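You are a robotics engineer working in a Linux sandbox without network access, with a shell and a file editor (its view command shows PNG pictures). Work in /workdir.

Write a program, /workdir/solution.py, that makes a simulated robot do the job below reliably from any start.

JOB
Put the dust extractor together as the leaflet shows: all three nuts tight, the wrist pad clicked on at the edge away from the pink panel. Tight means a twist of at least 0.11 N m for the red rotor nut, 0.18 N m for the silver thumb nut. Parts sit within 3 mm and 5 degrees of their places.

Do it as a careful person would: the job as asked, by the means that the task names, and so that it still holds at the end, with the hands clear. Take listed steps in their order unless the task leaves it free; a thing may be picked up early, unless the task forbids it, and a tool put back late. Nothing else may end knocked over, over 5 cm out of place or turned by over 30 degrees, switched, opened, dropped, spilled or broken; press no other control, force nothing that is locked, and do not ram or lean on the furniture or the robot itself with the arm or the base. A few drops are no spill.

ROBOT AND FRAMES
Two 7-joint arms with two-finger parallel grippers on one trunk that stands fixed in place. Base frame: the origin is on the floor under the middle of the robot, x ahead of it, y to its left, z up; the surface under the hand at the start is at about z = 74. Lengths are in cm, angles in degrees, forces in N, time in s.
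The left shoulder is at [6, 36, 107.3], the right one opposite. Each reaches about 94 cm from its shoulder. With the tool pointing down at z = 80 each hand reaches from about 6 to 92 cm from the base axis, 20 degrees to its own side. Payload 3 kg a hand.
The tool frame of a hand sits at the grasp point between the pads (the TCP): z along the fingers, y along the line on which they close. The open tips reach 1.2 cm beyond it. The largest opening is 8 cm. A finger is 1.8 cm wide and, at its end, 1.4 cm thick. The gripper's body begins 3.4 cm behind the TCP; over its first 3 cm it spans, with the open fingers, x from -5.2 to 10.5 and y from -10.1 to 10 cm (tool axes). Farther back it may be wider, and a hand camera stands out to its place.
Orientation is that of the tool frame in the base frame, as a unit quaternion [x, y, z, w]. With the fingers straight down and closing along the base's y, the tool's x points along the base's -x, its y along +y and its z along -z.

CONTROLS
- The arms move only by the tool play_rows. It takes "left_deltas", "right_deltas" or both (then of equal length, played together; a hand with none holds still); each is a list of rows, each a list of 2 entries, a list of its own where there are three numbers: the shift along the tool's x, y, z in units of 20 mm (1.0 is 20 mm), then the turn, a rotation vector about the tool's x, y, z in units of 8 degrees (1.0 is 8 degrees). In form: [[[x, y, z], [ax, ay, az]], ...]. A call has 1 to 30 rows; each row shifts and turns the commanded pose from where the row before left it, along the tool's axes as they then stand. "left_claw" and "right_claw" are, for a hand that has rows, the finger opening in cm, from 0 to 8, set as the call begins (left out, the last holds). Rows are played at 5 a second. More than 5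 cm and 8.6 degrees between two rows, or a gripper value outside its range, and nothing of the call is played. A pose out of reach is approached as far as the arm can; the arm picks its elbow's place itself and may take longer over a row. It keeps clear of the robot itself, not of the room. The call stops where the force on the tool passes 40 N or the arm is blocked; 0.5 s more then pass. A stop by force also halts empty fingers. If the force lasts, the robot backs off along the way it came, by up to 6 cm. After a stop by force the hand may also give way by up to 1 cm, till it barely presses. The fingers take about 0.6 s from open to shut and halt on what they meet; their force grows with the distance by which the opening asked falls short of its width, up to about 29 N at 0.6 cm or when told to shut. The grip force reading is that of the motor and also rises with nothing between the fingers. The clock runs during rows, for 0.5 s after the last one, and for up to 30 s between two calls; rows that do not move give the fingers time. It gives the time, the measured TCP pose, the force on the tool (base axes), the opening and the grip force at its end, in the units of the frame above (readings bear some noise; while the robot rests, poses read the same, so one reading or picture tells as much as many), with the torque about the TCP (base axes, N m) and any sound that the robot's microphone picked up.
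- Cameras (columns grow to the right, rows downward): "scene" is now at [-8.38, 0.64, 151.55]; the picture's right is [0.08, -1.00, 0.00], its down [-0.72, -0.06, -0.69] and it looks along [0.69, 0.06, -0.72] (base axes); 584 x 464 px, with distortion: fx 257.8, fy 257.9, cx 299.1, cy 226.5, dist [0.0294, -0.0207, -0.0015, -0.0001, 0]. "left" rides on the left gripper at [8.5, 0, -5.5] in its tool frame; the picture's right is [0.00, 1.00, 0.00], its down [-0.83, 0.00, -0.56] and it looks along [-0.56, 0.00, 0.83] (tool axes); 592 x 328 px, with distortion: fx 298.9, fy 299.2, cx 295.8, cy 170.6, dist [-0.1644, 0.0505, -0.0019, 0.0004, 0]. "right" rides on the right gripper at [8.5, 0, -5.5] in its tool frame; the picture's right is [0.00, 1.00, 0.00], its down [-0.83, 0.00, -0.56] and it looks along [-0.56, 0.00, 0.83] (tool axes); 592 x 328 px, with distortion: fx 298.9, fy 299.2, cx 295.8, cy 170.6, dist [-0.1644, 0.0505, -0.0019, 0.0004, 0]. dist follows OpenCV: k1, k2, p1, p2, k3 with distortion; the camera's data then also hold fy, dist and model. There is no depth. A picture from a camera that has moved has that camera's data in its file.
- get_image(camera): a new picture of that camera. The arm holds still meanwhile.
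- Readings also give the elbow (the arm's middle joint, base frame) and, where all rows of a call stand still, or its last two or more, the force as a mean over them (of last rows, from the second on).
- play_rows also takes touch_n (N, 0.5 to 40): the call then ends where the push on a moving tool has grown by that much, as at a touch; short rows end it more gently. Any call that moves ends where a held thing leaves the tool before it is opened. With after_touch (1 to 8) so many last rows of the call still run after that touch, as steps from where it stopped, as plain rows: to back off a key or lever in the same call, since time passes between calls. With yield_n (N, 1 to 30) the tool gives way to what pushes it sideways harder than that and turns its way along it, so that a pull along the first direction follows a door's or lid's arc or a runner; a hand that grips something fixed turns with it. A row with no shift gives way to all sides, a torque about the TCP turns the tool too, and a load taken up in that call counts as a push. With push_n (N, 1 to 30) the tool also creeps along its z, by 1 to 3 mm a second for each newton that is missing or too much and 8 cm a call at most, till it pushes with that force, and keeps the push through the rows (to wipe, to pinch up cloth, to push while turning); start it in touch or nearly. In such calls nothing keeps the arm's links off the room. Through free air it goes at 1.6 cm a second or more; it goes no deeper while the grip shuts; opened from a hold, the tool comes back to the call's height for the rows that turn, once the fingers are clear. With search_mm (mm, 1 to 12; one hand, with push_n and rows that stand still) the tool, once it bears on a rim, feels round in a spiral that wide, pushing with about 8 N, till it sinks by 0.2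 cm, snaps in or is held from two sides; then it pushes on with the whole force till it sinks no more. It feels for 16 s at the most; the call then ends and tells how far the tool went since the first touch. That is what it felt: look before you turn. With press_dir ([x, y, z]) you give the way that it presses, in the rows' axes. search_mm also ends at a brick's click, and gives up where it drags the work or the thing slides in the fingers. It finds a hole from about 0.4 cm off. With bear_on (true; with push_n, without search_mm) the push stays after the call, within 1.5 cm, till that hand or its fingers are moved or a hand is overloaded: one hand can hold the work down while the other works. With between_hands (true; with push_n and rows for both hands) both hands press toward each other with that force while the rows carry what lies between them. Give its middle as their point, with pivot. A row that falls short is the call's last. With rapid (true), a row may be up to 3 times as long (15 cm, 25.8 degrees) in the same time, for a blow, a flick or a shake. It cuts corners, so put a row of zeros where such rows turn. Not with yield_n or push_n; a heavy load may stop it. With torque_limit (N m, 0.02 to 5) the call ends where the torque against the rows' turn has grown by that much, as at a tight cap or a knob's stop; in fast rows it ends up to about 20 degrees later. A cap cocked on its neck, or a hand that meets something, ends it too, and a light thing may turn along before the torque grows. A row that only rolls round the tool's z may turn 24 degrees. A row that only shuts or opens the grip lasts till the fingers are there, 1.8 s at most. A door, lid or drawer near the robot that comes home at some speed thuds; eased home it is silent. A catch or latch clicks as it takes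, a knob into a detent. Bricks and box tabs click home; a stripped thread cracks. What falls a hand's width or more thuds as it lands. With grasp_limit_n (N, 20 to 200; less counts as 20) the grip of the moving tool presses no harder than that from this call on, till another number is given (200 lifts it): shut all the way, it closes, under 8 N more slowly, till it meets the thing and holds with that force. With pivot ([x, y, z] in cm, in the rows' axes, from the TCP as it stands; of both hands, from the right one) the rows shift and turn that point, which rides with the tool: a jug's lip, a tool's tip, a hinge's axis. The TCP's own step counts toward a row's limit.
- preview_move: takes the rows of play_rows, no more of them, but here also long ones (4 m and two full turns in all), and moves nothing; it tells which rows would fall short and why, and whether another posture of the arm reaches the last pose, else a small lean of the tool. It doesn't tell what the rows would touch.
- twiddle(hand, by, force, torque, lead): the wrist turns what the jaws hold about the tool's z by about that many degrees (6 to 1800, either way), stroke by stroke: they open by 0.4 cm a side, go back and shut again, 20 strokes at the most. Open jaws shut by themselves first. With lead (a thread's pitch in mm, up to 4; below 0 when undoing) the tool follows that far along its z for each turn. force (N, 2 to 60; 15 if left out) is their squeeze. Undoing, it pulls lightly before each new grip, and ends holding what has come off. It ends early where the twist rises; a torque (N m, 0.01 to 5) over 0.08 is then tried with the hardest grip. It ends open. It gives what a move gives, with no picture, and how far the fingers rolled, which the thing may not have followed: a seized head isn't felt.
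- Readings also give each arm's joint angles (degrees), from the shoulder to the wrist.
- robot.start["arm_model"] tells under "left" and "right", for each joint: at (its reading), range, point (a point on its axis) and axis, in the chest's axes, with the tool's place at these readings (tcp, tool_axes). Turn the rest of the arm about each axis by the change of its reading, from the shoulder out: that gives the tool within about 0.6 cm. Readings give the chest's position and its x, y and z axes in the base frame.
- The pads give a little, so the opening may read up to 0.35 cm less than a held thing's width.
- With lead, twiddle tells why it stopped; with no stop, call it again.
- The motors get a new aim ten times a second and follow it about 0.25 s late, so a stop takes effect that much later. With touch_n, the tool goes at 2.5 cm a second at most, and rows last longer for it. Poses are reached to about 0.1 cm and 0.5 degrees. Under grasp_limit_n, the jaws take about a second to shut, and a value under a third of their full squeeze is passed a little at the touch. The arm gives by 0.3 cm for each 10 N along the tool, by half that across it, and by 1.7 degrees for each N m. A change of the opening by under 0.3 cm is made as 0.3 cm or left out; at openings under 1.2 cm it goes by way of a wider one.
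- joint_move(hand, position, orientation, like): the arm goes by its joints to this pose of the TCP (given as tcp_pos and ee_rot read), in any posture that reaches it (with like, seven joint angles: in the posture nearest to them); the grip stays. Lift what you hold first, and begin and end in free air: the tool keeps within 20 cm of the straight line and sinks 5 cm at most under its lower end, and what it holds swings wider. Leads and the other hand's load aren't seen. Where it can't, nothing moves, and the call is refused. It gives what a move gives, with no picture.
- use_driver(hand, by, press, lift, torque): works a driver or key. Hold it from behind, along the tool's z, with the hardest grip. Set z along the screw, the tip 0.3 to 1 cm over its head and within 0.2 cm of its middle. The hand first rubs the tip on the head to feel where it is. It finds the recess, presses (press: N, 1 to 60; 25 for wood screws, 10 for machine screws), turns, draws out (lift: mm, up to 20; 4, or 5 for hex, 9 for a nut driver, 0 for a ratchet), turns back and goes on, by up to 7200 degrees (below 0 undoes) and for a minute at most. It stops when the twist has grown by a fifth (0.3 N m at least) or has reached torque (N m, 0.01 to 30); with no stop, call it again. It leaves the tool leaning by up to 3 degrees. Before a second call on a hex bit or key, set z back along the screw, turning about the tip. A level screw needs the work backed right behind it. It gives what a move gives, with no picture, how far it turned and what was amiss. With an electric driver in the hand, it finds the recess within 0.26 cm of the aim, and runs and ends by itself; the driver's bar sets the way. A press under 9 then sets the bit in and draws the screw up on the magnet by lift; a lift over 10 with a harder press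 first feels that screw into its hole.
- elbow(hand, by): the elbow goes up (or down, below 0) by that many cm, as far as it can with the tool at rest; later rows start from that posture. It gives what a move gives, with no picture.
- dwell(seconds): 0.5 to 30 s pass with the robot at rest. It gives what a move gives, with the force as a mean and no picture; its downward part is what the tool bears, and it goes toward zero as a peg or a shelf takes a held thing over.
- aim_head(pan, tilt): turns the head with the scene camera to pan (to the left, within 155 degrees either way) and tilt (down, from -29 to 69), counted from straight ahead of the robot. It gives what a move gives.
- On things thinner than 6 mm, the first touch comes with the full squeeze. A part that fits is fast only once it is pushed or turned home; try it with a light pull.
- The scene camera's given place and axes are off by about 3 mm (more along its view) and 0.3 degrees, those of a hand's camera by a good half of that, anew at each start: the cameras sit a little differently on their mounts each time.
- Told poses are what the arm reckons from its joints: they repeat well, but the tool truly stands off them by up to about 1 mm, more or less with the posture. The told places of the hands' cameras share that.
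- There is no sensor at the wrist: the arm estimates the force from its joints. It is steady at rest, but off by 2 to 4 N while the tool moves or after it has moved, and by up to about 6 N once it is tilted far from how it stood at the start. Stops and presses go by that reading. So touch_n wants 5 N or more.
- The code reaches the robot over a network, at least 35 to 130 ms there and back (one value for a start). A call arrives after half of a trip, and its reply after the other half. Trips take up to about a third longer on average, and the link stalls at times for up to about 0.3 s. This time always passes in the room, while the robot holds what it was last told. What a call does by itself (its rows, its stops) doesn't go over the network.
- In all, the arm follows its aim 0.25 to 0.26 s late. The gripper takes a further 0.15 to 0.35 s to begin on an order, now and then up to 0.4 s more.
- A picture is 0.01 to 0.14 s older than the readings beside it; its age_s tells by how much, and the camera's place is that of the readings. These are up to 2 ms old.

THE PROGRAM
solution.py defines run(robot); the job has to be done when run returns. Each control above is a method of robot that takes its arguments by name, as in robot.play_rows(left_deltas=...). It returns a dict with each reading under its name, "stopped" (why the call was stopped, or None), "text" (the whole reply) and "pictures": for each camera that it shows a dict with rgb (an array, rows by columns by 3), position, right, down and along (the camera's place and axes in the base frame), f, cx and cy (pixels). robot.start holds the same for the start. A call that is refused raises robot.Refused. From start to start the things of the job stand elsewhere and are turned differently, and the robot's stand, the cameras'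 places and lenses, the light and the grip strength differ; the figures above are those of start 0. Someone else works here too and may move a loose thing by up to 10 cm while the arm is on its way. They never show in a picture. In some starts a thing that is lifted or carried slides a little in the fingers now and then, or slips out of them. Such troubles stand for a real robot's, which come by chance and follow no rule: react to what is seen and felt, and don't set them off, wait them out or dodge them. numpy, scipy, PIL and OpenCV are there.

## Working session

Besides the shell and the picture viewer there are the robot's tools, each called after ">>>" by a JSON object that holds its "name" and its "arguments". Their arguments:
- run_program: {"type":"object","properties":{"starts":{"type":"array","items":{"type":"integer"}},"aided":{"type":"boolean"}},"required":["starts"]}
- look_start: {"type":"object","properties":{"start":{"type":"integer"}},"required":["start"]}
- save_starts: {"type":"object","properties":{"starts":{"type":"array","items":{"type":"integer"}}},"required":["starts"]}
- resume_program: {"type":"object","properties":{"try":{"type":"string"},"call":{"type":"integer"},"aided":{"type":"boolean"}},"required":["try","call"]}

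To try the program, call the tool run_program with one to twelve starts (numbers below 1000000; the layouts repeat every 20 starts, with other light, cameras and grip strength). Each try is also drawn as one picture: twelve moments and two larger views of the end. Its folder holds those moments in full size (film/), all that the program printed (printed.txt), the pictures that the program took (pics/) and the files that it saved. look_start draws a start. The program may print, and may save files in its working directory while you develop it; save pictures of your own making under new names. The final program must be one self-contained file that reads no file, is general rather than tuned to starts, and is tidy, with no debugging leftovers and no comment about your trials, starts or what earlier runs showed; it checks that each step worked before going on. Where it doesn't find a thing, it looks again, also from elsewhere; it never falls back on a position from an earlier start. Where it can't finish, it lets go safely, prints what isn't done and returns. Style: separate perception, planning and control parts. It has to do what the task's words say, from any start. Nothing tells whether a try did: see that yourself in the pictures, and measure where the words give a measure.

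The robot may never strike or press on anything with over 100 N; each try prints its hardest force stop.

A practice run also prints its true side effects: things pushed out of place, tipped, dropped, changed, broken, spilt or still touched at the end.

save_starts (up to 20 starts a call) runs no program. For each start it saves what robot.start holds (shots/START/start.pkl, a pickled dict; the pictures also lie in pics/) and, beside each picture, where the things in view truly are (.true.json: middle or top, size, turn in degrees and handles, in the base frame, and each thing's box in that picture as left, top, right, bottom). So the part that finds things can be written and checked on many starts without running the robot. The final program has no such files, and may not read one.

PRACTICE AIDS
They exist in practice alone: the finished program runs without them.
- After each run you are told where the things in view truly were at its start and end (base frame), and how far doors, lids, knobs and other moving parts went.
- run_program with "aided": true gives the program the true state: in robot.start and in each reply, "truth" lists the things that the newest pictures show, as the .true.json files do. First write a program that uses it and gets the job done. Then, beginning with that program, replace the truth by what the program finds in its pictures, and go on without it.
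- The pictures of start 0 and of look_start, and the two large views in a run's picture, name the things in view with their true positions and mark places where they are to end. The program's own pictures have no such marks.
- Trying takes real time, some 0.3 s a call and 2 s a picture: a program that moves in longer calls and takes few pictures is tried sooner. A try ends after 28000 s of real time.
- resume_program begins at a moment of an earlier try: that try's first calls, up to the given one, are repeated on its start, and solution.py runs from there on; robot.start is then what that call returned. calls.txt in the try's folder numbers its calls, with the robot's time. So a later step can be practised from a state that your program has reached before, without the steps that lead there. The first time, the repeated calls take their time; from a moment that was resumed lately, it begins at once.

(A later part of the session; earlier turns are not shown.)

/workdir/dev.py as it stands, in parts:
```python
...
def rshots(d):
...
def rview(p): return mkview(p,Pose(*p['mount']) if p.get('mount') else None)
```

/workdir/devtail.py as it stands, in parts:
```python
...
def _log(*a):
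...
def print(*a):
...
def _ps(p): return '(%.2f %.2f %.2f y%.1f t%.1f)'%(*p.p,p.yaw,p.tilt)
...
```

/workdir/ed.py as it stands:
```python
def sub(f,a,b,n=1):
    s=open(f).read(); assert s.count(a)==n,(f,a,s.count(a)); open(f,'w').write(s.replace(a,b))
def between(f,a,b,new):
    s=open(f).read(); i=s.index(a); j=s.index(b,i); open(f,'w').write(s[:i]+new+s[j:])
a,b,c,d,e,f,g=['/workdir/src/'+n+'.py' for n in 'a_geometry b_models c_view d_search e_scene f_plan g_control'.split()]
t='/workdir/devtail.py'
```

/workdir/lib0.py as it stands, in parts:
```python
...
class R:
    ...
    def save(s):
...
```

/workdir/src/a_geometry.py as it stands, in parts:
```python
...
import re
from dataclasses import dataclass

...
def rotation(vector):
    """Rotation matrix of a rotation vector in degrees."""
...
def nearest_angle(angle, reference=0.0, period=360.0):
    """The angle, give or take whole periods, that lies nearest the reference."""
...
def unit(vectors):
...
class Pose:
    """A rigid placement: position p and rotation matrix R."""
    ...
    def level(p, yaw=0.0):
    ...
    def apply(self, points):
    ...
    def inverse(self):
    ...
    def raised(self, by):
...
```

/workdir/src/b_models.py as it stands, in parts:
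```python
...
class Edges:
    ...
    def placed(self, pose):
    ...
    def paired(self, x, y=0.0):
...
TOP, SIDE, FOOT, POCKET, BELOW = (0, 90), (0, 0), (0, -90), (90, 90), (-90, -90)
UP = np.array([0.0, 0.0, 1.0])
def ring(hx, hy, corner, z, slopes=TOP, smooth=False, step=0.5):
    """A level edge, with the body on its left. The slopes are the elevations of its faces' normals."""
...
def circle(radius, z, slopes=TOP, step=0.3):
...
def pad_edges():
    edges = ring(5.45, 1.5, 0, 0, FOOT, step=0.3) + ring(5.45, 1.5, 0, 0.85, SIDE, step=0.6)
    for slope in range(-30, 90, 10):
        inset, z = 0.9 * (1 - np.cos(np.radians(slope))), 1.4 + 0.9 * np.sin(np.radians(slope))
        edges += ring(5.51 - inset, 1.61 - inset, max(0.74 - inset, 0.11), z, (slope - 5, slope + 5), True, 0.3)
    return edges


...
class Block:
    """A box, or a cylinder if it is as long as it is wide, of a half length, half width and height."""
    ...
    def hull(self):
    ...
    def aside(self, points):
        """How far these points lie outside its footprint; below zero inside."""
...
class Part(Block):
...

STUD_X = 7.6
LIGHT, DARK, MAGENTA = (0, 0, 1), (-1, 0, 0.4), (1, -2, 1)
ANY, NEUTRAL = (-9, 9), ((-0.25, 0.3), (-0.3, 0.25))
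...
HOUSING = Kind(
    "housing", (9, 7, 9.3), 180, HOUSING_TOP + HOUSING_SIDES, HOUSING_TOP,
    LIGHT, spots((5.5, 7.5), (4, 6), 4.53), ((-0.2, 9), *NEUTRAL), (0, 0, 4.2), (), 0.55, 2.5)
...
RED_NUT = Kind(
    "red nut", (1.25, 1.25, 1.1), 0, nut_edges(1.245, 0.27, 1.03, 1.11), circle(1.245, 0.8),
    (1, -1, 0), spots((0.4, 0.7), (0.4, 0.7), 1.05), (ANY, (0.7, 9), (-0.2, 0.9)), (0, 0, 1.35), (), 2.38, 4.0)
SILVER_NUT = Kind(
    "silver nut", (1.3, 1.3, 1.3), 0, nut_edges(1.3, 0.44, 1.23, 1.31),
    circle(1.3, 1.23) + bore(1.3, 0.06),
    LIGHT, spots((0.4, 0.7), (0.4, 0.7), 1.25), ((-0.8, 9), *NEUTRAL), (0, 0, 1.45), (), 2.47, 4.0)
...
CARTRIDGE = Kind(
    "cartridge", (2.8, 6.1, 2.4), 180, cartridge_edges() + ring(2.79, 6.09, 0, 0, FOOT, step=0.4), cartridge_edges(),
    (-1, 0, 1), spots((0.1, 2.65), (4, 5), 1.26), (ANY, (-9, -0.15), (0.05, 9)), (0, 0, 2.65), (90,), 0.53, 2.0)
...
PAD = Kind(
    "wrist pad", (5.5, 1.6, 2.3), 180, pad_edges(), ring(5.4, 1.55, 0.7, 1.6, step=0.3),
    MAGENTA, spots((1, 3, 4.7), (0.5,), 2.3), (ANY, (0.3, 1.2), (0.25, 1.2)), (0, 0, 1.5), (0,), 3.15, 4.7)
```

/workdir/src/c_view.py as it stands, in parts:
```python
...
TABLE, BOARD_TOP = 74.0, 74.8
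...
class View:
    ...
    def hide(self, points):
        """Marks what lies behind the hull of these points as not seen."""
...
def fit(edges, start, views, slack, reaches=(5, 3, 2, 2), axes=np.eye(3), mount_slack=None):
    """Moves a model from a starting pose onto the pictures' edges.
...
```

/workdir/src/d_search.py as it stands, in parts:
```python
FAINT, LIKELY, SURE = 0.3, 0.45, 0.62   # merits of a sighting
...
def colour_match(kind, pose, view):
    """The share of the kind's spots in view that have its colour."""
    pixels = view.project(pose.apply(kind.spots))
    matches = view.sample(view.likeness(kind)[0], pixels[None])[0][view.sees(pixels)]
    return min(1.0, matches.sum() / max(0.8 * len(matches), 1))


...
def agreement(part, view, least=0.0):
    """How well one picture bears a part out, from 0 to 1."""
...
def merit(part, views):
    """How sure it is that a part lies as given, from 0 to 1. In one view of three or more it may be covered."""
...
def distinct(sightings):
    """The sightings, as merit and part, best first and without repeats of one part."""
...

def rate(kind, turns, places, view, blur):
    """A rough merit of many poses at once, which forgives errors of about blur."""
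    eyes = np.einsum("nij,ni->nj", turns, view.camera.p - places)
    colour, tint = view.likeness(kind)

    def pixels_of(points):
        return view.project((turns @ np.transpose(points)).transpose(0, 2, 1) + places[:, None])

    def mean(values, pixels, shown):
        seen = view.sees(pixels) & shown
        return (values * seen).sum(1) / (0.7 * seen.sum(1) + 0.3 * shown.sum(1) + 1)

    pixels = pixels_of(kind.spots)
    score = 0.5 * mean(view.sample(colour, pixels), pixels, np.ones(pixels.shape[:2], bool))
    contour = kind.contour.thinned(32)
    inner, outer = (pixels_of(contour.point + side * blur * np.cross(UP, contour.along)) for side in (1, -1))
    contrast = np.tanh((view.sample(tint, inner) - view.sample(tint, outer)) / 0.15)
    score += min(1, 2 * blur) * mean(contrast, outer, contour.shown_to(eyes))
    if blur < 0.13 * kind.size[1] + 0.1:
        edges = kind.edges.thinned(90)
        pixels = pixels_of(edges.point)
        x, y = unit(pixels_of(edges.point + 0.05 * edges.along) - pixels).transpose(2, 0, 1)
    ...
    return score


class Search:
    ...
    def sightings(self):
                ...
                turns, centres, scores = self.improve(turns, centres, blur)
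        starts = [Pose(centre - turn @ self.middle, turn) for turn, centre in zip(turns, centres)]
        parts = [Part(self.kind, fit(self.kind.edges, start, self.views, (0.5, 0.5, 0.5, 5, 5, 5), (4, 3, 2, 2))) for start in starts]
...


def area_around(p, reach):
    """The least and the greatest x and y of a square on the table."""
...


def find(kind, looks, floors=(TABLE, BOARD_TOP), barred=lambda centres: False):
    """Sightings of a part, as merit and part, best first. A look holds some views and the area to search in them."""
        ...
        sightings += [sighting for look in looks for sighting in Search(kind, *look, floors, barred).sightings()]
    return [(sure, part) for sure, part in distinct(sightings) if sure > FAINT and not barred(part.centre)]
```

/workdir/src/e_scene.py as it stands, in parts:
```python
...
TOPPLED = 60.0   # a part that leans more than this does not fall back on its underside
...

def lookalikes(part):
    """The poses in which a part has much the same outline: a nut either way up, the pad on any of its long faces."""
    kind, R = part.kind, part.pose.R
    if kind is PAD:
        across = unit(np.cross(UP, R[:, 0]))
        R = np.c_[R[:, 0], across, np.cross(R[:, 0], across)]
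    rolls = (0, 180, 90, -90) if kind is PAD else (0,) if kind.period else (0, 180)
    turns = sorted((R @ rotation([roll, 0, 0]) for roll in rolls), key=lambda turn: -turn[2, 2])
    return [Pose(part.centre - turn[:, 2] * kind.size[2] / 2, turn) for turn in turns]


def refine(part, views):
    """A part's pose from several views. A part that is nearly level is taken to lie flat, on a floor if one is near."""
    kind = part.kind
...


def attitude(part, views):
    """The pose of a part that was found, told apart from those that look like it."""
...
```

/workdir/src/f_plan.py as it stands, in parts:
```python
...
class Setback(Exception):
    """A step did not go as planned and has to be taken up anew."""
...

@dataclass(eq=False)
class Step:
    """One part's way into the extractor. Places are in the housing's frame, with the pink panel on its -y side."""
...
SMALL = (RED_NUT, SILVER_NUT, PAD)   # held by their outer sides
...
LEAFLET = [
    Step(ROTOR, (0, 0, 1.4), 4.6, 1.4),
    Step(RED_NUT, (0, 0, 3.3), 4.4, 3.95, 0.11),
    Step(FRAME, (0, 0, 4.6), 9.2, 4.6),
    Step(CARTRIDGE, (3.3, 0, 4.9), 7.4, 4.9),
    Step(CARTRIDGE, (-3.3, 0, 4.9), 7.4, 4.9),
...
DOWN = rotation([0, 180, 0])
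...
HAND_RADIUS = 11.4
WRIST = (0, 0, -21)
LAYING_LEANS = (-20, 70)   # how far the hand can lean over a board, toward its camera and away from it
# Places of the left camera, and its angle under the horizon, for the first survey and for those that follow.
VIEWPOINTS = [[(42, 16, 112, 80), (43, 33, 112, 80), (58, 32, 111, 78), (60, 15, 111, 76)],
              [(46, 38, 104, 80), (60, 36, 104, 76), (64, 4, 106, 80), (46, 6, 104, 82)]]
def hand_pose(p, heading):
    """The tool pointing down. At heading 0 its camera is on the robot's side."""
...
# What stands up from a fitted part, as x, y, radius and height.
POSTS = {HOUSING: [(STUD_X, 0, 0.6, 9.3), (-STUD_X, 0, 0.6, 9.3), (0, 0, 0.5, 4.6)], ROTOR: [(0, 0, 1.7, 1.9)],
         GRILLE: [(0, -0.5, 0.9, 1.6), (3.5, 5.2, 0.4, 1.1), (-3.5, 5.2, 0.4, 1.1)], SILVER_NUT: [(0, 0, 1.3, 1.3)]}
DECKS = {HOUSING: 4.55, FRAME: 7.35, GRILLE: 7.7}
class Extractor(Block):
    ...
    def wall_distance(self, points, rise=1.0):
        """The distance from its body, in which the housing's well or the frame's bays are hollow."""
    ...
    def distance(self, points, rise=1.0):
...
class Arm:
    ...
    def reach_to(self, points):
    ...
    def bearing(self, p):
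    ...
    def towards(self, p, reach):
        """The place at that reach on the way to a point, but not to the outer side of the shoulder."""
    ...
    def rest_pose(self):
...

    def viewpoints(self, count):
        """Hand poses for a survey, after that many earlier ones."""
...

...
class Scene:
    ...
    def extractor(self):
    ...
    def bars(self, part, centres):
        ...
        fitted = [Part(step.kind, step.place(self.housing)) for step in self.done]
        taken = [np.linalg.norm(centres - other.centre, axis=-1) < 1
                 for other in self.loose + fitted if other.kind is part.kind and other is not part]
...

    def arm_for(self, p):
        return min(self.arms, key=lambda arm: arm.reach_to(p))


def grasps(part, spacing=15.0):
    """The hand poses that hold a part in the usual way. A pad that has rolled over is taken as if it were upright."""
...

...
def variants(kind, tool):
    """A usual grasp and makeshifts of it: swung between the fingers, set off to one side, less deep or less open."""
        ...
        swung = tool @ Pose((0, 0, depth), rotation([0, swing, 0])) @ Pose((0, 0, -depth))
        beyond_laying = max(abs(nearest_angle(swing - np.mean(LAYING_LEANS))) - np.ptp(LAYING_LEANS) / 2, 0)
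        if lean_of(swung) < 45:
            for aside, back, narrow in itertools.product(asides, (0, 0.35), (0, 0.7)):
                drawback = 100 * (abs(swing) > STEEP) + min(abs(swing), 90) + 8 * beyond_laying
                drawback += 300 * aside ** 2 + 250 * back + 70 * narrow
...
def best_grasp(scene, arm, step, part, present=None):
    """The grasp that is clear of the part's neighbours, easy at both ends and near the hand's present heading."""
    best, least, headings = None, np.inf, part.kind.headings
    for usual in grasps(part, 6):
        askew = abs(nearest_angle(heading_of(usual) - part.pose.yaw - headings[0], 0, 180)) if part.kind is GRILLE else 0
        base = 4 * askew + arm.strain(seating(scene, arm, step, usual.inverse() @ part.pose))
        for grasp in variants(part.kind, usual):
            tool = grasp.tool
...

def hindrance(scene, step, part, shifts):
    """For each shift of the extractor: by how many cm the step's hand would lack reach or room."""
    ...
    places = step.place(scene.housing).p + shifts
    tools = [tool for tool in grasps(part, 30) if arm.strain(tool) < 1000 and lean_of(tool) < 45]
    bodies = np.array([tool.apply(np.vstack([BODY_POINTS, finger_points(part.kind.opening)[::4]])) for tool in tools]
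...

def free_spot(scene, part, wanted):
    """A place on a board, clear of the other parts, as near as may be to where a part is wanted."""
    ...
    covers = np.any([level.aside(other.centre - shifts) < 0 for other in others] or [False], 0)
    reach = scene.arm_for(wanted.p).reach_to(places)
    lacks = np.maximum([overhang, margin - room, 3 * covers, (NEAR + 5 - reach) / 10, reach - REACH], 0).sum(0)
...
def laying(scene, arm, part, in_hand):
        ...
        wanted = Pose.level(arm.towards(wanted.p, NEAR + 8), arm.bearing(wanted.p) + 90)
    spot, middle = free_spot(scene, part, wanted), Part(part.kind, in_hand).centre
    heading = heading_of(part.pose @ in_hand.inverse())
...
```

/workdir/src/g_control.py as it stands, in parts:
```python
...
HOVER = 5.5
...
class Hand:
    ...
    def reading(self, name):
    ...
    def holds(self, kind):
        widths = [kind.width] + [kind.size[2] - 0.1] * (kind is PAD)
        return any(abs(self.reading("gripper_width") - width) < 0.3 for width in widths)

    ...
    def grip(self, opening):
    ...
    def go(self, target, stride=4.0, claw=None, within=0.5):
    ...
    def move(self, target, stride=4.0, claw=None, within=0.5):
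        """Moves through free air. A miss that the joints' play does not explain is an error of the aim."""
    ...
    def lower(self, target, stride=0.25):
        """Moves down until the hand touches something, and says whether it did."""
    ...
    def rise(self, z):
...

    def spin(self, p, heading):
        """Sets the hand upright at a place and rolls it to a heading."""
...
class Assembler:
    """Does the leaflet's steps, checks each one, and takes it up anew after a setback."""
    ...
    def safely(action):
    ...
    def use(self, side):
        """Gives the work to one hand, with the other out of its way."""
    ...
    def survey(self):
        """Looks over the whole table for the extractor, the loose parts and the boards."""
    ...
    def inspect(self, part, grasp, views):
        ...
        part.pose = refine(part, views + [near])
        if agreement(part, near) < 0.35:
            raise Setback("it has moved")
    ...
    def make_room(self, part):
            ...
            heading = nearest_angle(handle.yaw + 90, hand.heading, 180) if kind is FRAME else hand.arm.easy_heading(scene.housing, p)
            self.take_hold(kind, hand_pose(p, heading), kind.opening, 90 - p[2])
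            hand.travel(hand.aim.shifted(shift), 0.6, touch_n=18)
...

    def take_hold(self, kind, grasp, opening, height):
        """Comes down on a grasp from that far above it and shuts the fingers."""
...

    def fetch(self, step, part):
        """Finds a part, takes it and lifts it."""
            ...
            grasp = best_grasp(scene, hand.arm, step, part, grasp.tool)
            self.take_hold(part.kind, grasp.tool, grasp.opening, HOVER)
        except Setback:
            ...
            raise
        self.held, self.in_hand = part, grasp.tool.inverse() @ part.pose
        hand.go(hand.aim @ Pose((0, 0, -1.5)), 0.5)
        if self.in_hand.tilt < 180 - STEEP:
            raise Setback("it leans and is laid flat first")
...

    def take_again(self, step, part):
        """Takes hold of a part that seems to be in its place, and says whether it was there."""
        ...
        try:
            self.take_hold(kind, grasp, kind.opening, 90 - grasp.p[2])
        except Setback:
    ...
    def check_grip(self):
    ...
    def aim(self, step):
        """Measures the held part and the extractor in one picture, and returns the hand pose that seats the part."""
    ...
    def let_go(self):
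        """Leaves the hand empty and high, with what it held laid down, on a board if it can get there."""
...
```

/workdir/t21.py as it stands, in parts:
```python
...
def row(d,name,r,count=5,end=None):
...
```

```bash
cd /workdir && for s in 123 124 126; do echo == $s; grep -E "DROP|##|laying|slide_plan \[|located|find |best_grasp|loose" runs/033_start$s/log.txt | awk '/DROP/{n++} n>=N' N=$([ $s = 123 ] && echo 3 || ([ $s = 124 ] && echo 3 || echo 3)) | sed -E 's/; the commanded pose.*//; s/^ +//; s/ +/ /g' | cut -c1-190 | head -19; done; python3 - <<'P'
from t21 import *
Image.fromarray(np.vstack([row('033_start123','cartridge',8),row('033_start124','wrist pad',7),row('033_start126','red nut',4)])).save('v/a.png')
P
```

```text
== 123
234.4 DROP cartridge dist 7.5
234.4 ## cartridge: it slipped out of the fingers
248.2 find cartridge 0.48(66.56 -0.97 77.98 y-174.2 t128.6) 0.45(46.63 -7.41 75.19 y11.6 t14.0) 0.41(65.79 -4.75 82.16 y-46.7 t56.3) 3.0s
259.8 find cartridge 0.56(65.33 -1.49 79.58 y4.0 t143.3) 2.1s
259.8 located (65.33 -1.48 79.58 y4.1 t143.4) T[65.5 -0.7 78.9 y5 t0]
259.8 ## cartridge: it lies so that the hand cannot take it
273.8 find cartridge 0.54(65.61 -0.62 78.73 y-24.8 t133.7) 3.0s
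286.1 find cartridge 0.43(65.81 -0.43 78.28 y-157.4 t139.4) 2.4s
286.1 ## cartridge: it is not where it was
317.6 ## cartridge: the housing is not in sight
347.4 find cartridge 0.56(46.59 -7.51 75.04 y-168.4 t23.2) 0.44(33.06 -41.79 79.80 y169.9 t86.1) 0.40(45.44 0.37 79.93 y-168.6 t68.3) 21.3s
347.4 loose cartridge (47.05 -7.41 74.94 y-168.4 t0.0)
347.4 slide_plan [5. 1. 0.] 
394.1 find cartridge 0.49(46.50 -7.39 75.07 y-167.9 t24.1) 0.37(44.87 -9.46 79.38 y53.8 t56.7) 1.9s
405.9 find cartridge 0.50(46.46 -7.43 75.17 y-168.0 t24.6) 2.3s
405.9 located (46.47 -7.43 75.15 y-168.2 t22.7) T[46.5 -7.5 73.0 y-168 t156]
405.9 best_grasp (46.47 -7.43 75.15 y-168.2 t22.7) T[46.5 -7.5 73.0 y-168 t156] heading 102 lean 23 open 2.0 drawback 0 crowd 532 strain 67 
414.7 best_grasp (46.46 -7.42 75.16 y-168.1 t23.9) T[46.5 -7.5 73.0 y-168 t156] heading 102 lean 24 open 2.0 drawback 0 crowd 583 strain 67 
420.6 ## cartridge: the fingers came down on something
== 124
332.6 DROP wrist pad dist 2.4
332.6 ## wrist pad: it slipped out of the fingers
345.8 find wrist pad 0.40(76.79 -25.35 77.15 y62.9 t179.5) 3.8s
360.5 find wrist pad 3.2s
360.5 ## wrist pad: it is not where it was
392.8 find wrist pad 23.8s
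428.4 find wrist pad 3.6s
428.4 ## wrist pad: it is not where it was
458.7 find wrist pad 23.2s
493.5 find wrist pad 0.36(72.29 -18.82 78.72 y-37.3 t54.8) 3.7s
505.9 find wrist pad 3.4s
505.9 ## wrist pad: it is not where it was
536.9 find wrist pad 23.7s
572.4 find wrist pad 3.6s
572.4 ## wrist pad: it is not where it was
602.7 find wrist pad 23.6s
638.1 find wrist pad 0.31(72.79 -19.07 78.16 y-37.7 t55.7) 3.8s
650.8 find wrist pad 3.3s
650.8 ## wrist pad: it is not where it was
== 126
226.2 DROP red nut dist 0.1
226.2 ## red nut: it slipped out of the fingers
241.9 find red nut 0.43(72.06 -10.52 75.88 y-61.0 t27.1) 3.4s
253.7 find red nut 0.48(71.91 -10.53 76.32 y44.0 t50.2) 2.6s
253.7 located (72.13 -9.59 77.11 y-68.1 t131.8) T[72.0 -9.9 75.0 y127 t131]
253.7 best_grasp (72.13 -9.59 77.11 y-68.1 t131.8) T[72.0 -9.9 75.0 y127 t131] heading 91 lean 26 open 3.3 drawback 594 crowd 550 strain 70 3.3s
266.3 ## red nut: it has moved
282.4 find red nut 0.46(72.06 -10.50 75.84 y126.4 t25.4) 3.4s
294.2 find red nut 0.48(71.90 -10.51 76.23 y11.9 t44.9) 2.5s
294.2 located (72.12 -9.58 77.10 y-37.3 t133.3) T[72.0 -9.9 75.0 y127 t131]
294.2 best_grasp (72.12 -9.58 77.10 y-37.3 t133.3) T[72.0 -9.9 75.0 y127 t131] heading 95 lean 29 open 3.3 drawback 764 crowd 488 strain 77 3.4s
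307.0 ## red nut: it has moved
321.2 find red nut 0.44(72.04 -10.49 75.83 y-63.8 t24.6) 3.3s
332.9 find red nut 0.42(72.02 -10.49 75.87 y75.1 t25.6) 2.6s
332.9 ## red nut: it is not where it was
363.0 find red nut 17.9s
391.6 find red nut 0.42(72.12 -10.55 75.89 y154.8 t29.6) 3.3s
403.3 find red nut 0.47(71.91 -10.49 76.24 y136.4 t43.4) 2.6s
403.3 located (72.11 -9.58 77.12 y-160.4 t133.9) T[72.0 -9.9 75.0 y127 t131]
033_start123 cartridge [46.5, -7.5, 75.2] 156
033_start124 wrist pad [76.8, -25.4, 75.9] 180
033_start126 red nut [72.0, -9.9, 76.7] 131
```

View /workdir/v/a.png

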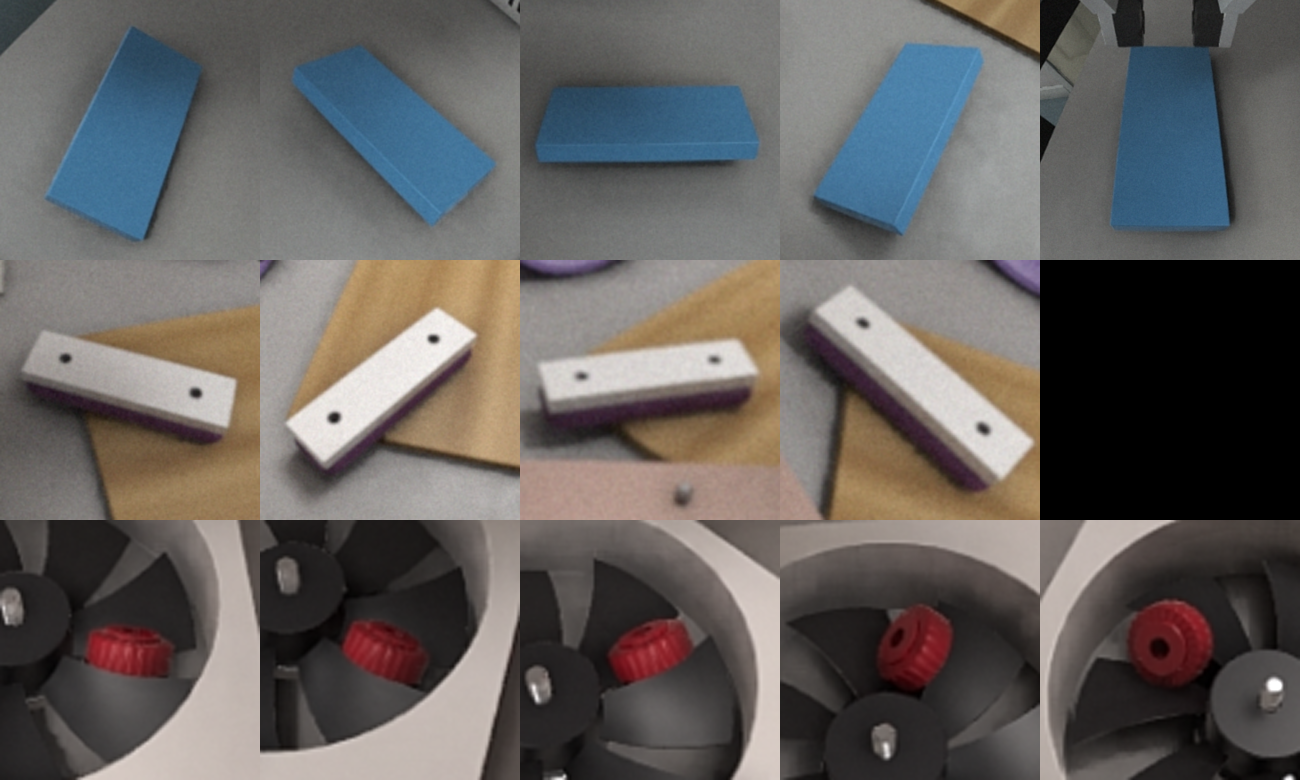

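```bash
cd /workdir && python3 - <<'P'
from ed import *
sub(a,'from dataclasses import dataclass','from dataclasses import dataclass, replace')
sub(b,'''    edges = ring(5.45, 1.5, 0, 0, FOOT, step=0.3) + ring(5.45, 1.5, 0, 0.85, SIDE, step=0.6)
''','''    edges = ring(5.45, 1.5, 0, 0, FOOT, step=0.3) + ring(5.45, 1.5, 0, 0.85, SIDE, step=0.6)
    edges += circle(0.24, 0, BELOW, 0.1).paired(PEG_X)
''')
sub(b,'STUD_X = 7.6','STUD_X, PEG_X = 7.6, 3.5')
open(b,'a').write('''
# The pad on its back shows its white base.
PAD_FLIP = Pose((0, 0, PAD.size[2]), rotation([180, 0, 0]))
UPTURNED_PAD = replace(PAD, edges=PAD.edges.placed(PAD_FLIP), contour=ring(5.45, 1.5, 0, 2.3, step=0.3), tint=LIGHT,
                       colour=((0, 9), *NEUTRAL))
# The widths that read when a toppled part is held across its other sides.
OTHER_WIDTHS = {PAD: 2.2, CARTRIDGE: 5.52}
''')
sub(f,'(3.5, 5.2, 0.4, 1.1), (-3.5, 5.2, 0.4, 1.1)','(PEG_X, 5.2, 0.4, 1.1), (-PEG_X, 5.2, 0.4, 1.1)')
sub(f,'ROTOR: [(0, 0, 1.7, 1.9)],','ROTOR: [(0, 0, 1.7, 1.9), (0, 0, 5.6, 0.7)],')
sub(d,'''    """The share of the kind's spots in view that have its colour."""
''','''    """The share of the kind's spots in view that have its colour."""
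    if kind is PAD and pose.tilt > 135:
        kind, pose = UPTURNED_PAD, pose @ PAD_FLIP
''')
between(e,'def lookalikes','def refine','')
sub(d,'def rate(kind','''def lookalikes(part):
    """The poses in which a part has much the same outline, the most upright first."""
    kind, R, middle, rolls = part.kind, part.pose.R, UP * part.size[2] / 2, [(0, 0, 0)]
    if kind is PAD:
        across = unit(np.cross(UP, R[:, 0]))
        R, rolls = np.c_[R[:, 0], across, np.cross(R[:, 0], across)], [(roll, 0, 0) for roll in (0, 180, 90, -90)]
    elif kind in (RED_NUT, SILVER_NUT, CARTRIDGE):
        middle, rolls = UP * 0.63 if kind is CARTRIDGE else middle, rolls + [(0, 180, 0)]
    turns = sorted((R @ rotation(roll) for roll in rolls), key=lambda turn: -turn[2, 2])
    return [Pose(part.pose.apply(middle) - turn @ middle, turn) for turn in turns]


def rate(kind''')
between(d,'        starts = [Pose(centre - turn @ self.middle','def area_around','''        found = self.fitted(Pose(centre - turn @ self.middle, turn) for turn, centre in zip(turns, centres))
        return distinct(found + self.fitted(pose for _, part in found[:3] for pose in lookalikes(part)))

    def fitted(self, starts):
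        slack = (0.5, 0.5, 0.5, 5, 5, 5)
        parts = [Part(self.kind, fit(self.kind.edges, start, self.views, slack, (4, 3, 2, 2))) for start in starts]
        return distinct((merit(part, self.views), part) for part in parts)


''')
sub(d,'''    return [(sure, part) for sure, part in distinct(sightings) if sure > FAINT''','''    if kind is PAD and all(sure < SURE for sure, _ in sightings):
        sightings += [(sure, Part(PAD, part.pose @ PAD_FLIP)) for sure, part in find(UPTURNED_PAD, looks, floors, barred)]
    return [(sure, part) for sure, part in distinct(sightings) if sure > FAINT''')
P
./mk x2.py; cat > t22.py <<'P'
from dev import *
import time
def test(run,kind,name,groups=3):
    S=rshots(run); G=[]; 
    for i,p in enumerate(S):
        if p['tag']=='locate '+kind.name:
            if G and G[-1][-1]==i-1 and len(G[-1])<3: G[-1].append(i)
            else: G.append([i])
    T=None
    for g in [g for g in G if len(g)>1][-groups:]:
        views=[rview(S[i]) for i in g]
        Ts=[t for i in g for t in S[i]['truth'] if t['name'].endswith(name) and t['tilt']>60]
        if not Ts: print('not in view'); continue
        T=Ts[0]; t0=time.time()
        r=find(kind,[(views,area_around(np.array(T['centre'])+[4,-3,0],12))],(TABLE,83.3))
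        print(run,g,T['centre'],T['tilt'],[('%.2f'%s,np.round(p.centre,1).tolist(),round(p.pose.tilt)) for s,p in r[:2]],'%.0fs'%(time.time()-t0))
        if r: po=attitude(r[0][1],views); print('    att',np.round(Part(kind,po).centre,2),round(po.tilt,1),'%.2f'%merit(Part(kind,po),views))
    G=[i for i,p in enumerate(S) if p['tag']=='survey'][-8:]
    looks=[([rview(S[i]) for i in G[:4]],area_around([58.5,25],35)),([rview(S[i]) for i in G[4:]],area_around([58.5,-25],35))]
    H=Block(HOUSING.size,Pose(*S[G[0]]['housing'][:2]))
    for vs,_ in looks:
        for v in vs: v.hide(H.hull())
    t0=time.time(); r=find(kind,looks); print('  survey',[('%.2f'%s,np.round(p.centre,1).tolist(),round(p.pose.tilt)) for s,p in r[:3]],'%.0fs'%(time.time()-t0))
test('033_start123',CARTRIDGE,'cartridge'); test('033_start124',PAD,'wrist pad',4); test('033_start126',RED_NUT,'red rotor nut')
P
export OMP_NUM_THREADS=1 OPENBLAS_NUM_THREADS=1; python3 t22.py
```

```text
033_start123 [113, 114, 115] [46.5, -7.5, 75.2] 156 [('0.83', [46.5, -7.4, 75.2], 155), ('0.49', [56.9, -4.3, 83.1], 42)] 3s
    att [46.5  -7.43 75.2 ] 155.2 0.83
033_start123 [117, 118, 119] [46.5, -7.5, 75.2] 156 [('0.84', [46.5, -7.4, 75.2], 155), ('0.47', [38.6, -7.3, 80.8], 51)] 3s
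    att [46.48 -7.42 75.22] 155.3 0.84
033_start123 [120, 121, 122] [46.5, -7.5, 75.2] 156 [('0.81', [46.5, -7.4, 75.1], 156), ('0.48', [57.4, 0.5, 82.3], 44)] 3s
    att [46.52 -7.42 75.14] 155.6 0.81Traceback (most recent call last):
  File "/workdir/t22.py", line 24, in <module>
    test('033_start123',CARTRIDGE,'cartridge'); test('033_start124',PAD,'wrist pad',4); test('033_start126',RED_NUT,'red rotor nut')
    ~~~~^^^^^^^^^^^^^^^^^^^^^^^^^^^^^^^^^^^^^^
  File "/workdir/t22.py", line 20, in test
    H=Block(HOUSING.size,Pose(*S[G[0]]['housing'][:2]))
                               ~~~~~~~~~~~~~~~~~~^^^^
TypeError: 'NoneType' object is not subscriptable
```

```bash
cd /workdir && python3 - <<'P'
from ed import *
between(f,'''        taken = [np.linalg.norm''','''    def arm_for''','''        twins = [other for other in self.loose + fitted if other.kind is part.kind and other is not part]
        return np.min([self.extractor.wall_distance(centres)] + [twin.distance(centres) for twin in twins], 0) < -0.3

''')
sub('t22.py',"Pose(*S[G[0]]['housing'][:2])","Pose(*S[-1]['housing'][:2])")
sub('t22.py',"test('033_start123',CARTRIDGE,'cartridge')","test('033_start123',CARTRIDGE,'cartridge',1)")
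P
export OMP_NUM_THREADS=1 OPENBLAS_NUM_THREADS=1; python3 t22.py
```

```text
033_start123 [120, 121, 122] [46.5, -7.5, 75.2] 156 [('0.81', [46.5, -7.4, 75.1], 156), ('0.48', [57.4, 0.5, 82.3], 44)] 3s
    att [46.52 -7.42 75.14] 155.6 0.81
  survey [('0.85', [46.6, -7.5, 75.1], 156), ('0.49', [33.2, -49.4, 80.1], 83), ('0.43', [45.5, -0.3, 80.2], 77)] 20s
033_start124 [184, 185, 186] [76.8, -25.4, 75.9] 180 [('0.73', [76.8, -25.4, 76.0], 178), ('0.49', [92.9, -18.7, 75.3], 3)] 7s
    att [ 76.79 -25.4   75.98] 179.2 0.72
033_start124 [187, 188, 189] [76.8, -25.4, 75.9] 180 [('0.63', [76.8, -25.4, 75.9], 178), ('0.31', [90.0, -38.2, 75.1], 5)] 4s
    att [ 76.83 -25.42  75.93] 179.8 0.60
033_start124 [190, 191] [76.8, -25.4, 75.9] 180 [('0.67', [76.9, -25.4, 75.8], 179), ('0.35', [88.4, -30.0, 78.1], 47)] 3s
    att [ 76.88 -25.4   75.83] 179.3 0.67
033_start124 [202, 203, 204] [76.8, -25.4, 75.9] 180 [('0.74', [76.8, -25.4, 76.0], 179), ('0.41', [74.9, -24.1, 77.8], 163)] 4s
    att [ 76.82 -25.37  75.97] 179.5 0.74
  survey [('0.51', [77.0, -25.6, 75.7], 178), ('0.44', [54.6, -19.7, 76.0], 35), ('0.43', [64.7, 7.4, 75.6], 13)] 48s
033_start126 [140, 141, 142] [72.0, -9.9, 76.7] 131 [('0.39', [71.9, -10.3, 76.5], 28)] 4s
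    att [ 71.96 -10.28  76.47] 26.6 0.37
033_start126 [146, 147, 148] [72.0, -9.9, 76.7] 131 [('0.44', [72.0, -10.2, 76.3], 27)] 4s
    att [ 72.04 -10.25  76.33] 27.3 0.44
033_start126 [149, 150, 151] [72.0, -9.9, 76.7] 131 [('0.40', [72.0, -10.3, 76.5], 25)] 4s
    att [ 71.98 -10.28  76.45] 25.1 0.39
  survey [] 17s
```

```bash
cd /workdir && python3 - <<'P'
from ed import *
between(b,'# The widths that read','OTHER_WIDTHS','''# How parts are held that have toppled, so that their usual grip is out of reach.
''')
sub(b,"OTHER_WIDTHS = {PAD: 2.2, CARTRIDGE: 5.52}","TOPPLED_HOLDS = {PAD: replace(PAD, width=2.2), CARTRIDGE: replace(CARTRIDGE, grip=(0, 0, 1.8), width=5.52, opening=7.0)}")
between(f,'def grasps(part','@dataclass\nclass Grasp','''def as_taken(part):
    """A part as the hand takes it: a toppled pad or cartridge counts as an upright one that is held by its sides."""
    if part.kind in TOPPLED_HOLDS and part.pose.tilt > TOPPLED:
        return Part(TOPPLED_HOLDS[part.kind], lookalikes(part)[0])
    return part


def grasps(part, spacing=15.0):
    """The hand poses that hold a part in the usual way."""
    headings = part.kind.headings or np.arange(0, 180, spacing) - part.pose.yaw
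    return [part.pose @ hand_pose(part.kind.grip, heading + turn) for heading in headings for turn in (0, 180)]


''')
sub(f,'''        beyond_laying = max(abs(nearest_angle(swing - np.mean(LAYING_LEANS))) - np.ptp(LAYING_LEANS) / 2, 0)
''','''        swing = nearest_angle(swing)
        unrighted = min(abs(swing - np.clip(swing, *LAYING_LEANS)), max(FROM_BELOW + 15 - abs(swing), 0))
''')
sub(f,'8 * beyond_laying','8 * unrighted')
sub(f,"WRIST = (0, 0, -21)\n","WRIST = (0, 0, -21)\nMEETING = (58, 0, 97)   # where one hand passes a part to the other\nFROM_BELOW = 140.0   # a part that is turned this far in the fingers is righted by passing it on\n")
sub(f,'''    best, least, headings = None, np.inf, part.kind.headings
    for usual in grasps(part, 6):''','''    best, least, headings, taken = None, np.inf, part.kind.headings, as_taken(part)
    for usual in grasps(taken, 6):''')
sub(f,"usual.inverse() @ part.pose))\n        for grasp in variants(part.kind, usual):","usual.inverse() @ taken.pose))\n        for grasp in variants(taken.kind, usual):")
sub(f,'''    tools = [tool for tool in grasps(part, 30) if''','''    tools = [tool for tool in grasps(as_taken(part), 30) if''')
sub(f,'def hindrance(','''def taking_over(part, giver):
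    """The grasp on a part that another hand holds from below: across that hand's fingers, or beside them."""
    if part.kind.period:
        tools = [tool @ Pose((2.6 * (part.kind is PAD), 0, 0)) for tool in grasps(part)]
    else:
        tools = [tool for tool in grasps(part, 5) if abs(tool.R[:, 1] @ giver.R[:, 1]) < 0.05]
    return min(tools, key=lambda tool: tool.R[0, 0] - tool.R[2, 0])   # with its camera toward the robot, or on top


def hindrance(''')
sub(f,'''    def viewpoints(self''','''    def offering(self):
        """The hand level before the robot, pointing to the other one."""
        return Pose(MEETING, rotation([-90 * self.sign, 0, 0]) @ DOWN)

    def viewpoints(self''')
sub(f,"def free_spot(scene, part, wanted):","def free_spot(scene, arm, part, wanted):")
sub(f,"reach = scene.arm_for(wanted.p).reach_to(places)","reach = arm.reach_to(places)")
sub(f,"free_spot(scene, part, wanted), Part","free_spot(scene, arm, part, wanted), Part")
sub(g,'''        widths = [kind.width] + [kind.size[2] - 0.1] * (kind is PAD)
''','''        widths = kind.width, TOPPLED_HOLDS.get(kind, kind).width
''')
between(g,'    def take_hold','    def fetch','')
sub(g,'    def spin(self','''    def take_hold(self, kind, grasp, opening, distance):
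        """Comes to a grasp from that far behind it and shuts the fingers."""
        self.heard = ""
        self.go(grasp @ Pose((0, 0, -distance)), claw=opening)
        if distance > HOVER:
            self.go(grasp @ Pose((0, 0, -HOVER)), 2.0)
        for _ in range(3):
            self.lower(grasp, 0.3)
            short = (self.pose.inverse() @ grasp).p[2]
            if short < 0.25:
                break
        if short > (0.7 if kind in SMALL else 0.3):
            raise Setback("the fingers came down on something")
        self.grip(0)
        if not self.holds(kind):
            raise Setback("the fingers did not get it")

    def spin(self''')
s=open(g).read().replace('self.take_hold(kind, hand_pose(p','hand.take_hold(kind, hand_pose(p').replace('self.take_hold(part.kind','hand.take_hold(part.kind').replace('self.take_hold(kind, grasp, kind.opening, 90','hand.take_hold(kind, grasp, kind.opening, 90'); open(g,'w').write(s)
sub(g,'''        self.held, self.in_hand = part, grasp.tool.inverse() @ part.pose
        hand.go(hand.aim @ Pose((0, 0, -1.5)), 0.5)
''','''        self.held, self.in_hand = part, hand.aim.inverse() @ part.pose
        hand.go(hand.aim @ Pose((0, 0, -1.5)), 0.5)
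        if self.in_hand.tilt < 180 - FROM_BELOW:
            self.pass_on(part)
            raise Setback("it lay upside down and is laid right first")
''')
sub(g,'    def take_again','''    def pass_on(self, part):
        """Turns over a part that is held from below, by giving it to the other hand."""
        giver, kind = self.hand, part.kind
        taker = next(hand for hand in self.hands.values() if hand is not giver)
        giver.rise(MEETING[2])
        giver.go(hand_pose(MEETING, 0), 2.5)
        giver.move(giver.arm.offering())
        self.check_grip()
        pose = giver.pose @ self.in_hand
        grasp = taking_over(Part(kind, pose), giver.pose)
        try:
            taker.move(grasp @ Pose((0, 0, -10)))
            taker.take_hold(kind, grasp, kind.opening, HOVER)
            self.hand, self.in_hand = taker, taker.aim.inverse() @ pose
        finally:
            empty = giver if self.hand is taker else taker
            empty.grip(min(empty.reading("gripper_width") + 1.5, 8.0))
            empty.move(empty.aim @ Pose((0, 0, -8)), 2.0)
            empty.move(empty.arm.rest_pose())
            self.hand.move(hand_pose(MEETING, self.hand.heading))
            part.pose = self.hand.pose @ self.in_hand

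    def take_again''')
sub(g,"if agreement(part, near) < 0.35:","if agreement(part, near) < 0.35 and self.scene.extractor.aside(part.centre) > 0:")
P
cat > x4.py <<'P'
# dev harness: turn a part over on purpose, then practise righting it
def run(robot):
    global taking_over, laying
    import os
    start=int(re.findall(r'start(\d+)',os.getcwd())[-1])
    A=Assembler(robot); A.survey(); sc=A.scene
    real_take,real_lay=taking_over,laying
    try:
      for index,mode in PLANS[start%len(PLANS)]:
        step=LEAFLET[index]; part=sc.parts(step.kind)[0]; kind=step.kind
        try:
            A.use(sc.arm_for(part.pose.p).side); A.fetch(step,part)
            def flipped(p,giver):
                if kind.period:
                    F=Pose((0,0,1.26 if kind is CARTRIDGE else 2.3),rotation([180,0,0]))
                    return real_take(Part(TOPPLED_HOLDS[kind] if kind is CARTRIDGE else kind,p.pose@F),giver)
                return real_take(Part(kind,p.pose@Pose((0,0,kind.size[2]),rotation([180,0,0]))),giver)
            hand=A.hand; origin=part.pose
            if mode=='flip':
                taking_over=flipped; A.pass_on(part); taking_over=real_take
                hand=A.hand; ih=A.in_hand; spot=free_spot(sc,hand.arm,part,Pose.level((54,hand.arm.sign*22,75),part.pose.yaw))
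                tool=hand_pose(spot+UP*(4.0 if kind is CARTRIDGE else 2.5),hand.heading)
            else:
                spot=free_spot(sc,hand.arm,part,Pose.level(hand.arm.towards(origin.p,46),90))
                b=hand.arm.bearing(spot)
                tool=Pose(spot+UP*(8.6 if kind is PAD else 5.5),rotation([0,0,b])@rotation([0,75 if kind is PAD else 85,0])@rotation([0,0,90*(kind is PAD)])@DOWN)
            hand.rise(92); hand.go(tool.raised(92-tool.p[2])); hand.go(tool.raised(2)); hand.lower(tool.raised(-1.5*(mode=='flip')))
            part.pose=hand.pose@A.in_hand; A.held=None; A.let_go(); _log('DROP',kind.name,mode,_ps(part.pose))
        except Setback as s: print('harness',s); A.safely(A.let_go); continue
        for k in range(5):
            try:
                if A.lost: A.survey(); part=sc.parts(kind)[0]
                A.use(sc.arm_for(part.pose.p).side); A.fetch(step,part); print('RIGHTED',kind.name,k); A.let_go(); break
            except Setback as s: print(kind.name,s); A.lost=isinstance(s,Lost); A.safely(A.let_go)
    except Exception: _log(_tb.format_exc()); raise
    finally: _pk.dump(_SHOTS,open('shots.pkl','wb'))
PLANS=[[(1,'flip'),(3,'flip'),(8,'side')],[(6,'flip'),(8,'flip'),(6,'side')]]
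P
./mk x4.py
```

```text
(no output)
```

>>> {"name": "run_program", "arguments": {"starts": [100,101], "aided": true}}

```text
start 100: the program ran to its end; ended at 702 s after 327 calls; force stops 1, the hardest at 40 N; side effects: de pad on the floor; picture: runs/034_start100/film.png
truly, at the start (base frame, cm): extractor housing middle [73.3, 4.3, 78.6], turned -1.0 degrees; extractor rotor middle [52.2, 27.9, 75.7], turned 28.0 degrees; filter frame middle [73.2, 34.7, 76.2], turned -92.0 degrees; filter cartridge middle [55.7, -10.0, 76.0], turned -179.0 degrees; filter cartridge middle [56.6, -20.6, 76.0], turned -90.0 degrees; extractor grille middle [76.7, -19.7, 75.6], turned -113.0 degrees; red rotor nut middle [49.6, 40.6, 75.3], turned 105.0 degrees; silver thumb nut middle [57.9, 42.7, 75.4], turned -92.0 degrees; silver thumb nut middle [63.2, 45.8, 75.4], turned 10.0 degrees; wrist pad middle [56.6, -28.8, 75.9], turned 0.0 degrees; filter board middle [65.6, -20.0, 74.4], turned -90.0 degrees; door lever middle [23.9, 72.2, 102.1], turned to -0.0 degrees (shut 0.0, open 40.0); rotor board middle [65.2, 34.9, 74.4], turned -92.0 degrees; dust extractor leaflet middle [95.6, 17.9, 87.3], turned -88.0 degrees
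truly, at the end (base frame, cm): extractor housing middle [73.4, 4.9, 78.6], turned -1.0 degrees; extractor rotor middle [52.2, 27.9, 75.7], turned 28.0 degrees; filter frame middle [73.2, 34.7, 76.2], turned -92.0 degrees; filter cartridge middle [55.7, -10.0, 76.0], turned -179.0 degrees; filter cartridge middle [58.0, -20.0, 76.0], turned -90.0 degrees; extractor grille middle [76.7, -19.7, 75.6], turned -113.0 degrees; red rotor nut middle [63.1, -11.1, 75.3], turned -1.0 degrees; silver thumb nut middle [57.9, 42.7, 75.4], turned -92.0 degrees; silver thumb nut middle [63.2, 45.8, 75.4], turned 10.0 degrees; wrist pad middle [-0.5, -37.7, 1.1], turned 6.0 degrees; filter board middle [65.6, -20.0, 74.4], turned -90.0 degrees; rotor board middle [65.2, 34.9, 74.4], turned -92.0 degrees; dust extractor leaflet middle [95.6, 17.9, 87.3], turned -88.0 degrees; purple towel middle [100.1, -23.6, 76.1], its own corners [[107.0, -21.6, 74.3], [102.4, -13.3, 74.3], [91.8, -13.9, 76.6], [90.4, -38.6, 75.3]], 32% lying open
truly, parts that move: door lever turns from 0 (shut) to 40 (open) degrees: -0 at the start, -0 to -0 on the way, -0 at the end
red nut it lay upside down and is laid right first
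RIGHTED red nut 1
harness the fingers came down on something
While clearing the hand: the right hand was stopped: stopped in row 7 (right hand): the held thing left the tool; the commanded pose is now the measured one
wrist pad it is not where it was
wrist pad the hand needs more room for it
wrist pad the hand needs more room for it
wrist pad the hand needs more room for it
wrist pad the fingers did not get it

start 101: the program ran to its end; ended at 577 s after 293 calls; force stops 0; side effects: none; picture: runs/034_start101/film.png
truly, at the start (base frame, cm): extractor housing middle [64.1, 0.0, 78.6], turned -9.0 degrees; extractor rotor middle [56.1, 16.6, 75.7], turned 91.0 degrees; filter frame middle [73.9, 24.2, 76.2], turned -87.0 degrees; filter cartridge middle [55.8, -21.1, 76.0], turned -87.0 degrees; filter cartridge middle [56.3, -29.9, 76.0], turned -87.0 degrees; extractor grille middle [73.6, -23.5, 75.6], turned -90.0 degrees; red rotor nut middle [50.1, 32.8, 75.3], turned -54.0 degrees; silver thumb nut middle [58.1, 30.9, 75.4], turned -87.0 degrees; silver thumb nut middle [63.6, 31.2, 75.4], turned -87.0 degrees; wrist pad middle [60.6, -39.5, 75.9], turned -105.0 degrees; filter board middle [65.2, -28.8, 74.4], turned -87.0 degrees; door lever middle [23.8, 62.2, 102.1], turned to -0.0 degrees (shut 0.0, open 40.0); rotor board middle [65.9, 23.8, 74.4], turned -87.0 degrees
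truly, at the end (base frame, cm): extractor housing middle [64.1, -0.2, 78.6], turned -9.0 degrees; extractor rotor middle [56.2, 16.6, 75.7], turned 91.0 degrees; filter frame middle [74.9, 24.6, 76.2], turned -88.0 degrees; filter cartridge middle [55.8, -21.1, 76.0], turned -87.0 degrees; filter cartridge middle [56.3, -29.9, 76.0], turned -87.0 degrees; extractor grille middle [73.6, -23.5, 75.6], turned -90.0 degrees; red rotor nut middle [50.3, 32.8, 75.3], turned -54.0 degrees; silver thumb nut middle [58.2, 30.9, 75.4], turned -87.0 degrees; silver thumb nut middle [53.5, 27.1, 75.4], turned -178.0 degrees; wrist pad middle [66.7, 11.7, 75.6], turned -177.0 degrees; rotor board middle [66.1, 23.7, 74.4], turned -87.0 degrees; filter board middle [65.2, -28.8, 74.4], turned -87.0 degrees; black powder jar middle [74.6, -54.0, 76.1], turned -90.0 degrees; purple powder jar middle [74.6, -60.5, 76.1], turned -90.0 degrees; yellow powder jar middle [81.1, -54.0, 76.1], turned -90.0 degrees; beige powder jar middle [81.1, -60.5, 76.1], turned -90.0 degrees
truly, parts that move: door lever turns from 0 (shut) to 40 (open) degrees: -0 at the start, -0 to -0 on the way, -0 at the end
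silver nut it lay upside down and is laid right first
RIGHTED silver nut 1
wrist pad it lay upside down and is laid right first
wrist pad the fingers came down on something
wrist pad the fingers did not get it
wrist pad the fingers came down on something
wrist pad the fingers did not get it
silver nut the hand needs more room for it
RIGHTED silver nut 1
```

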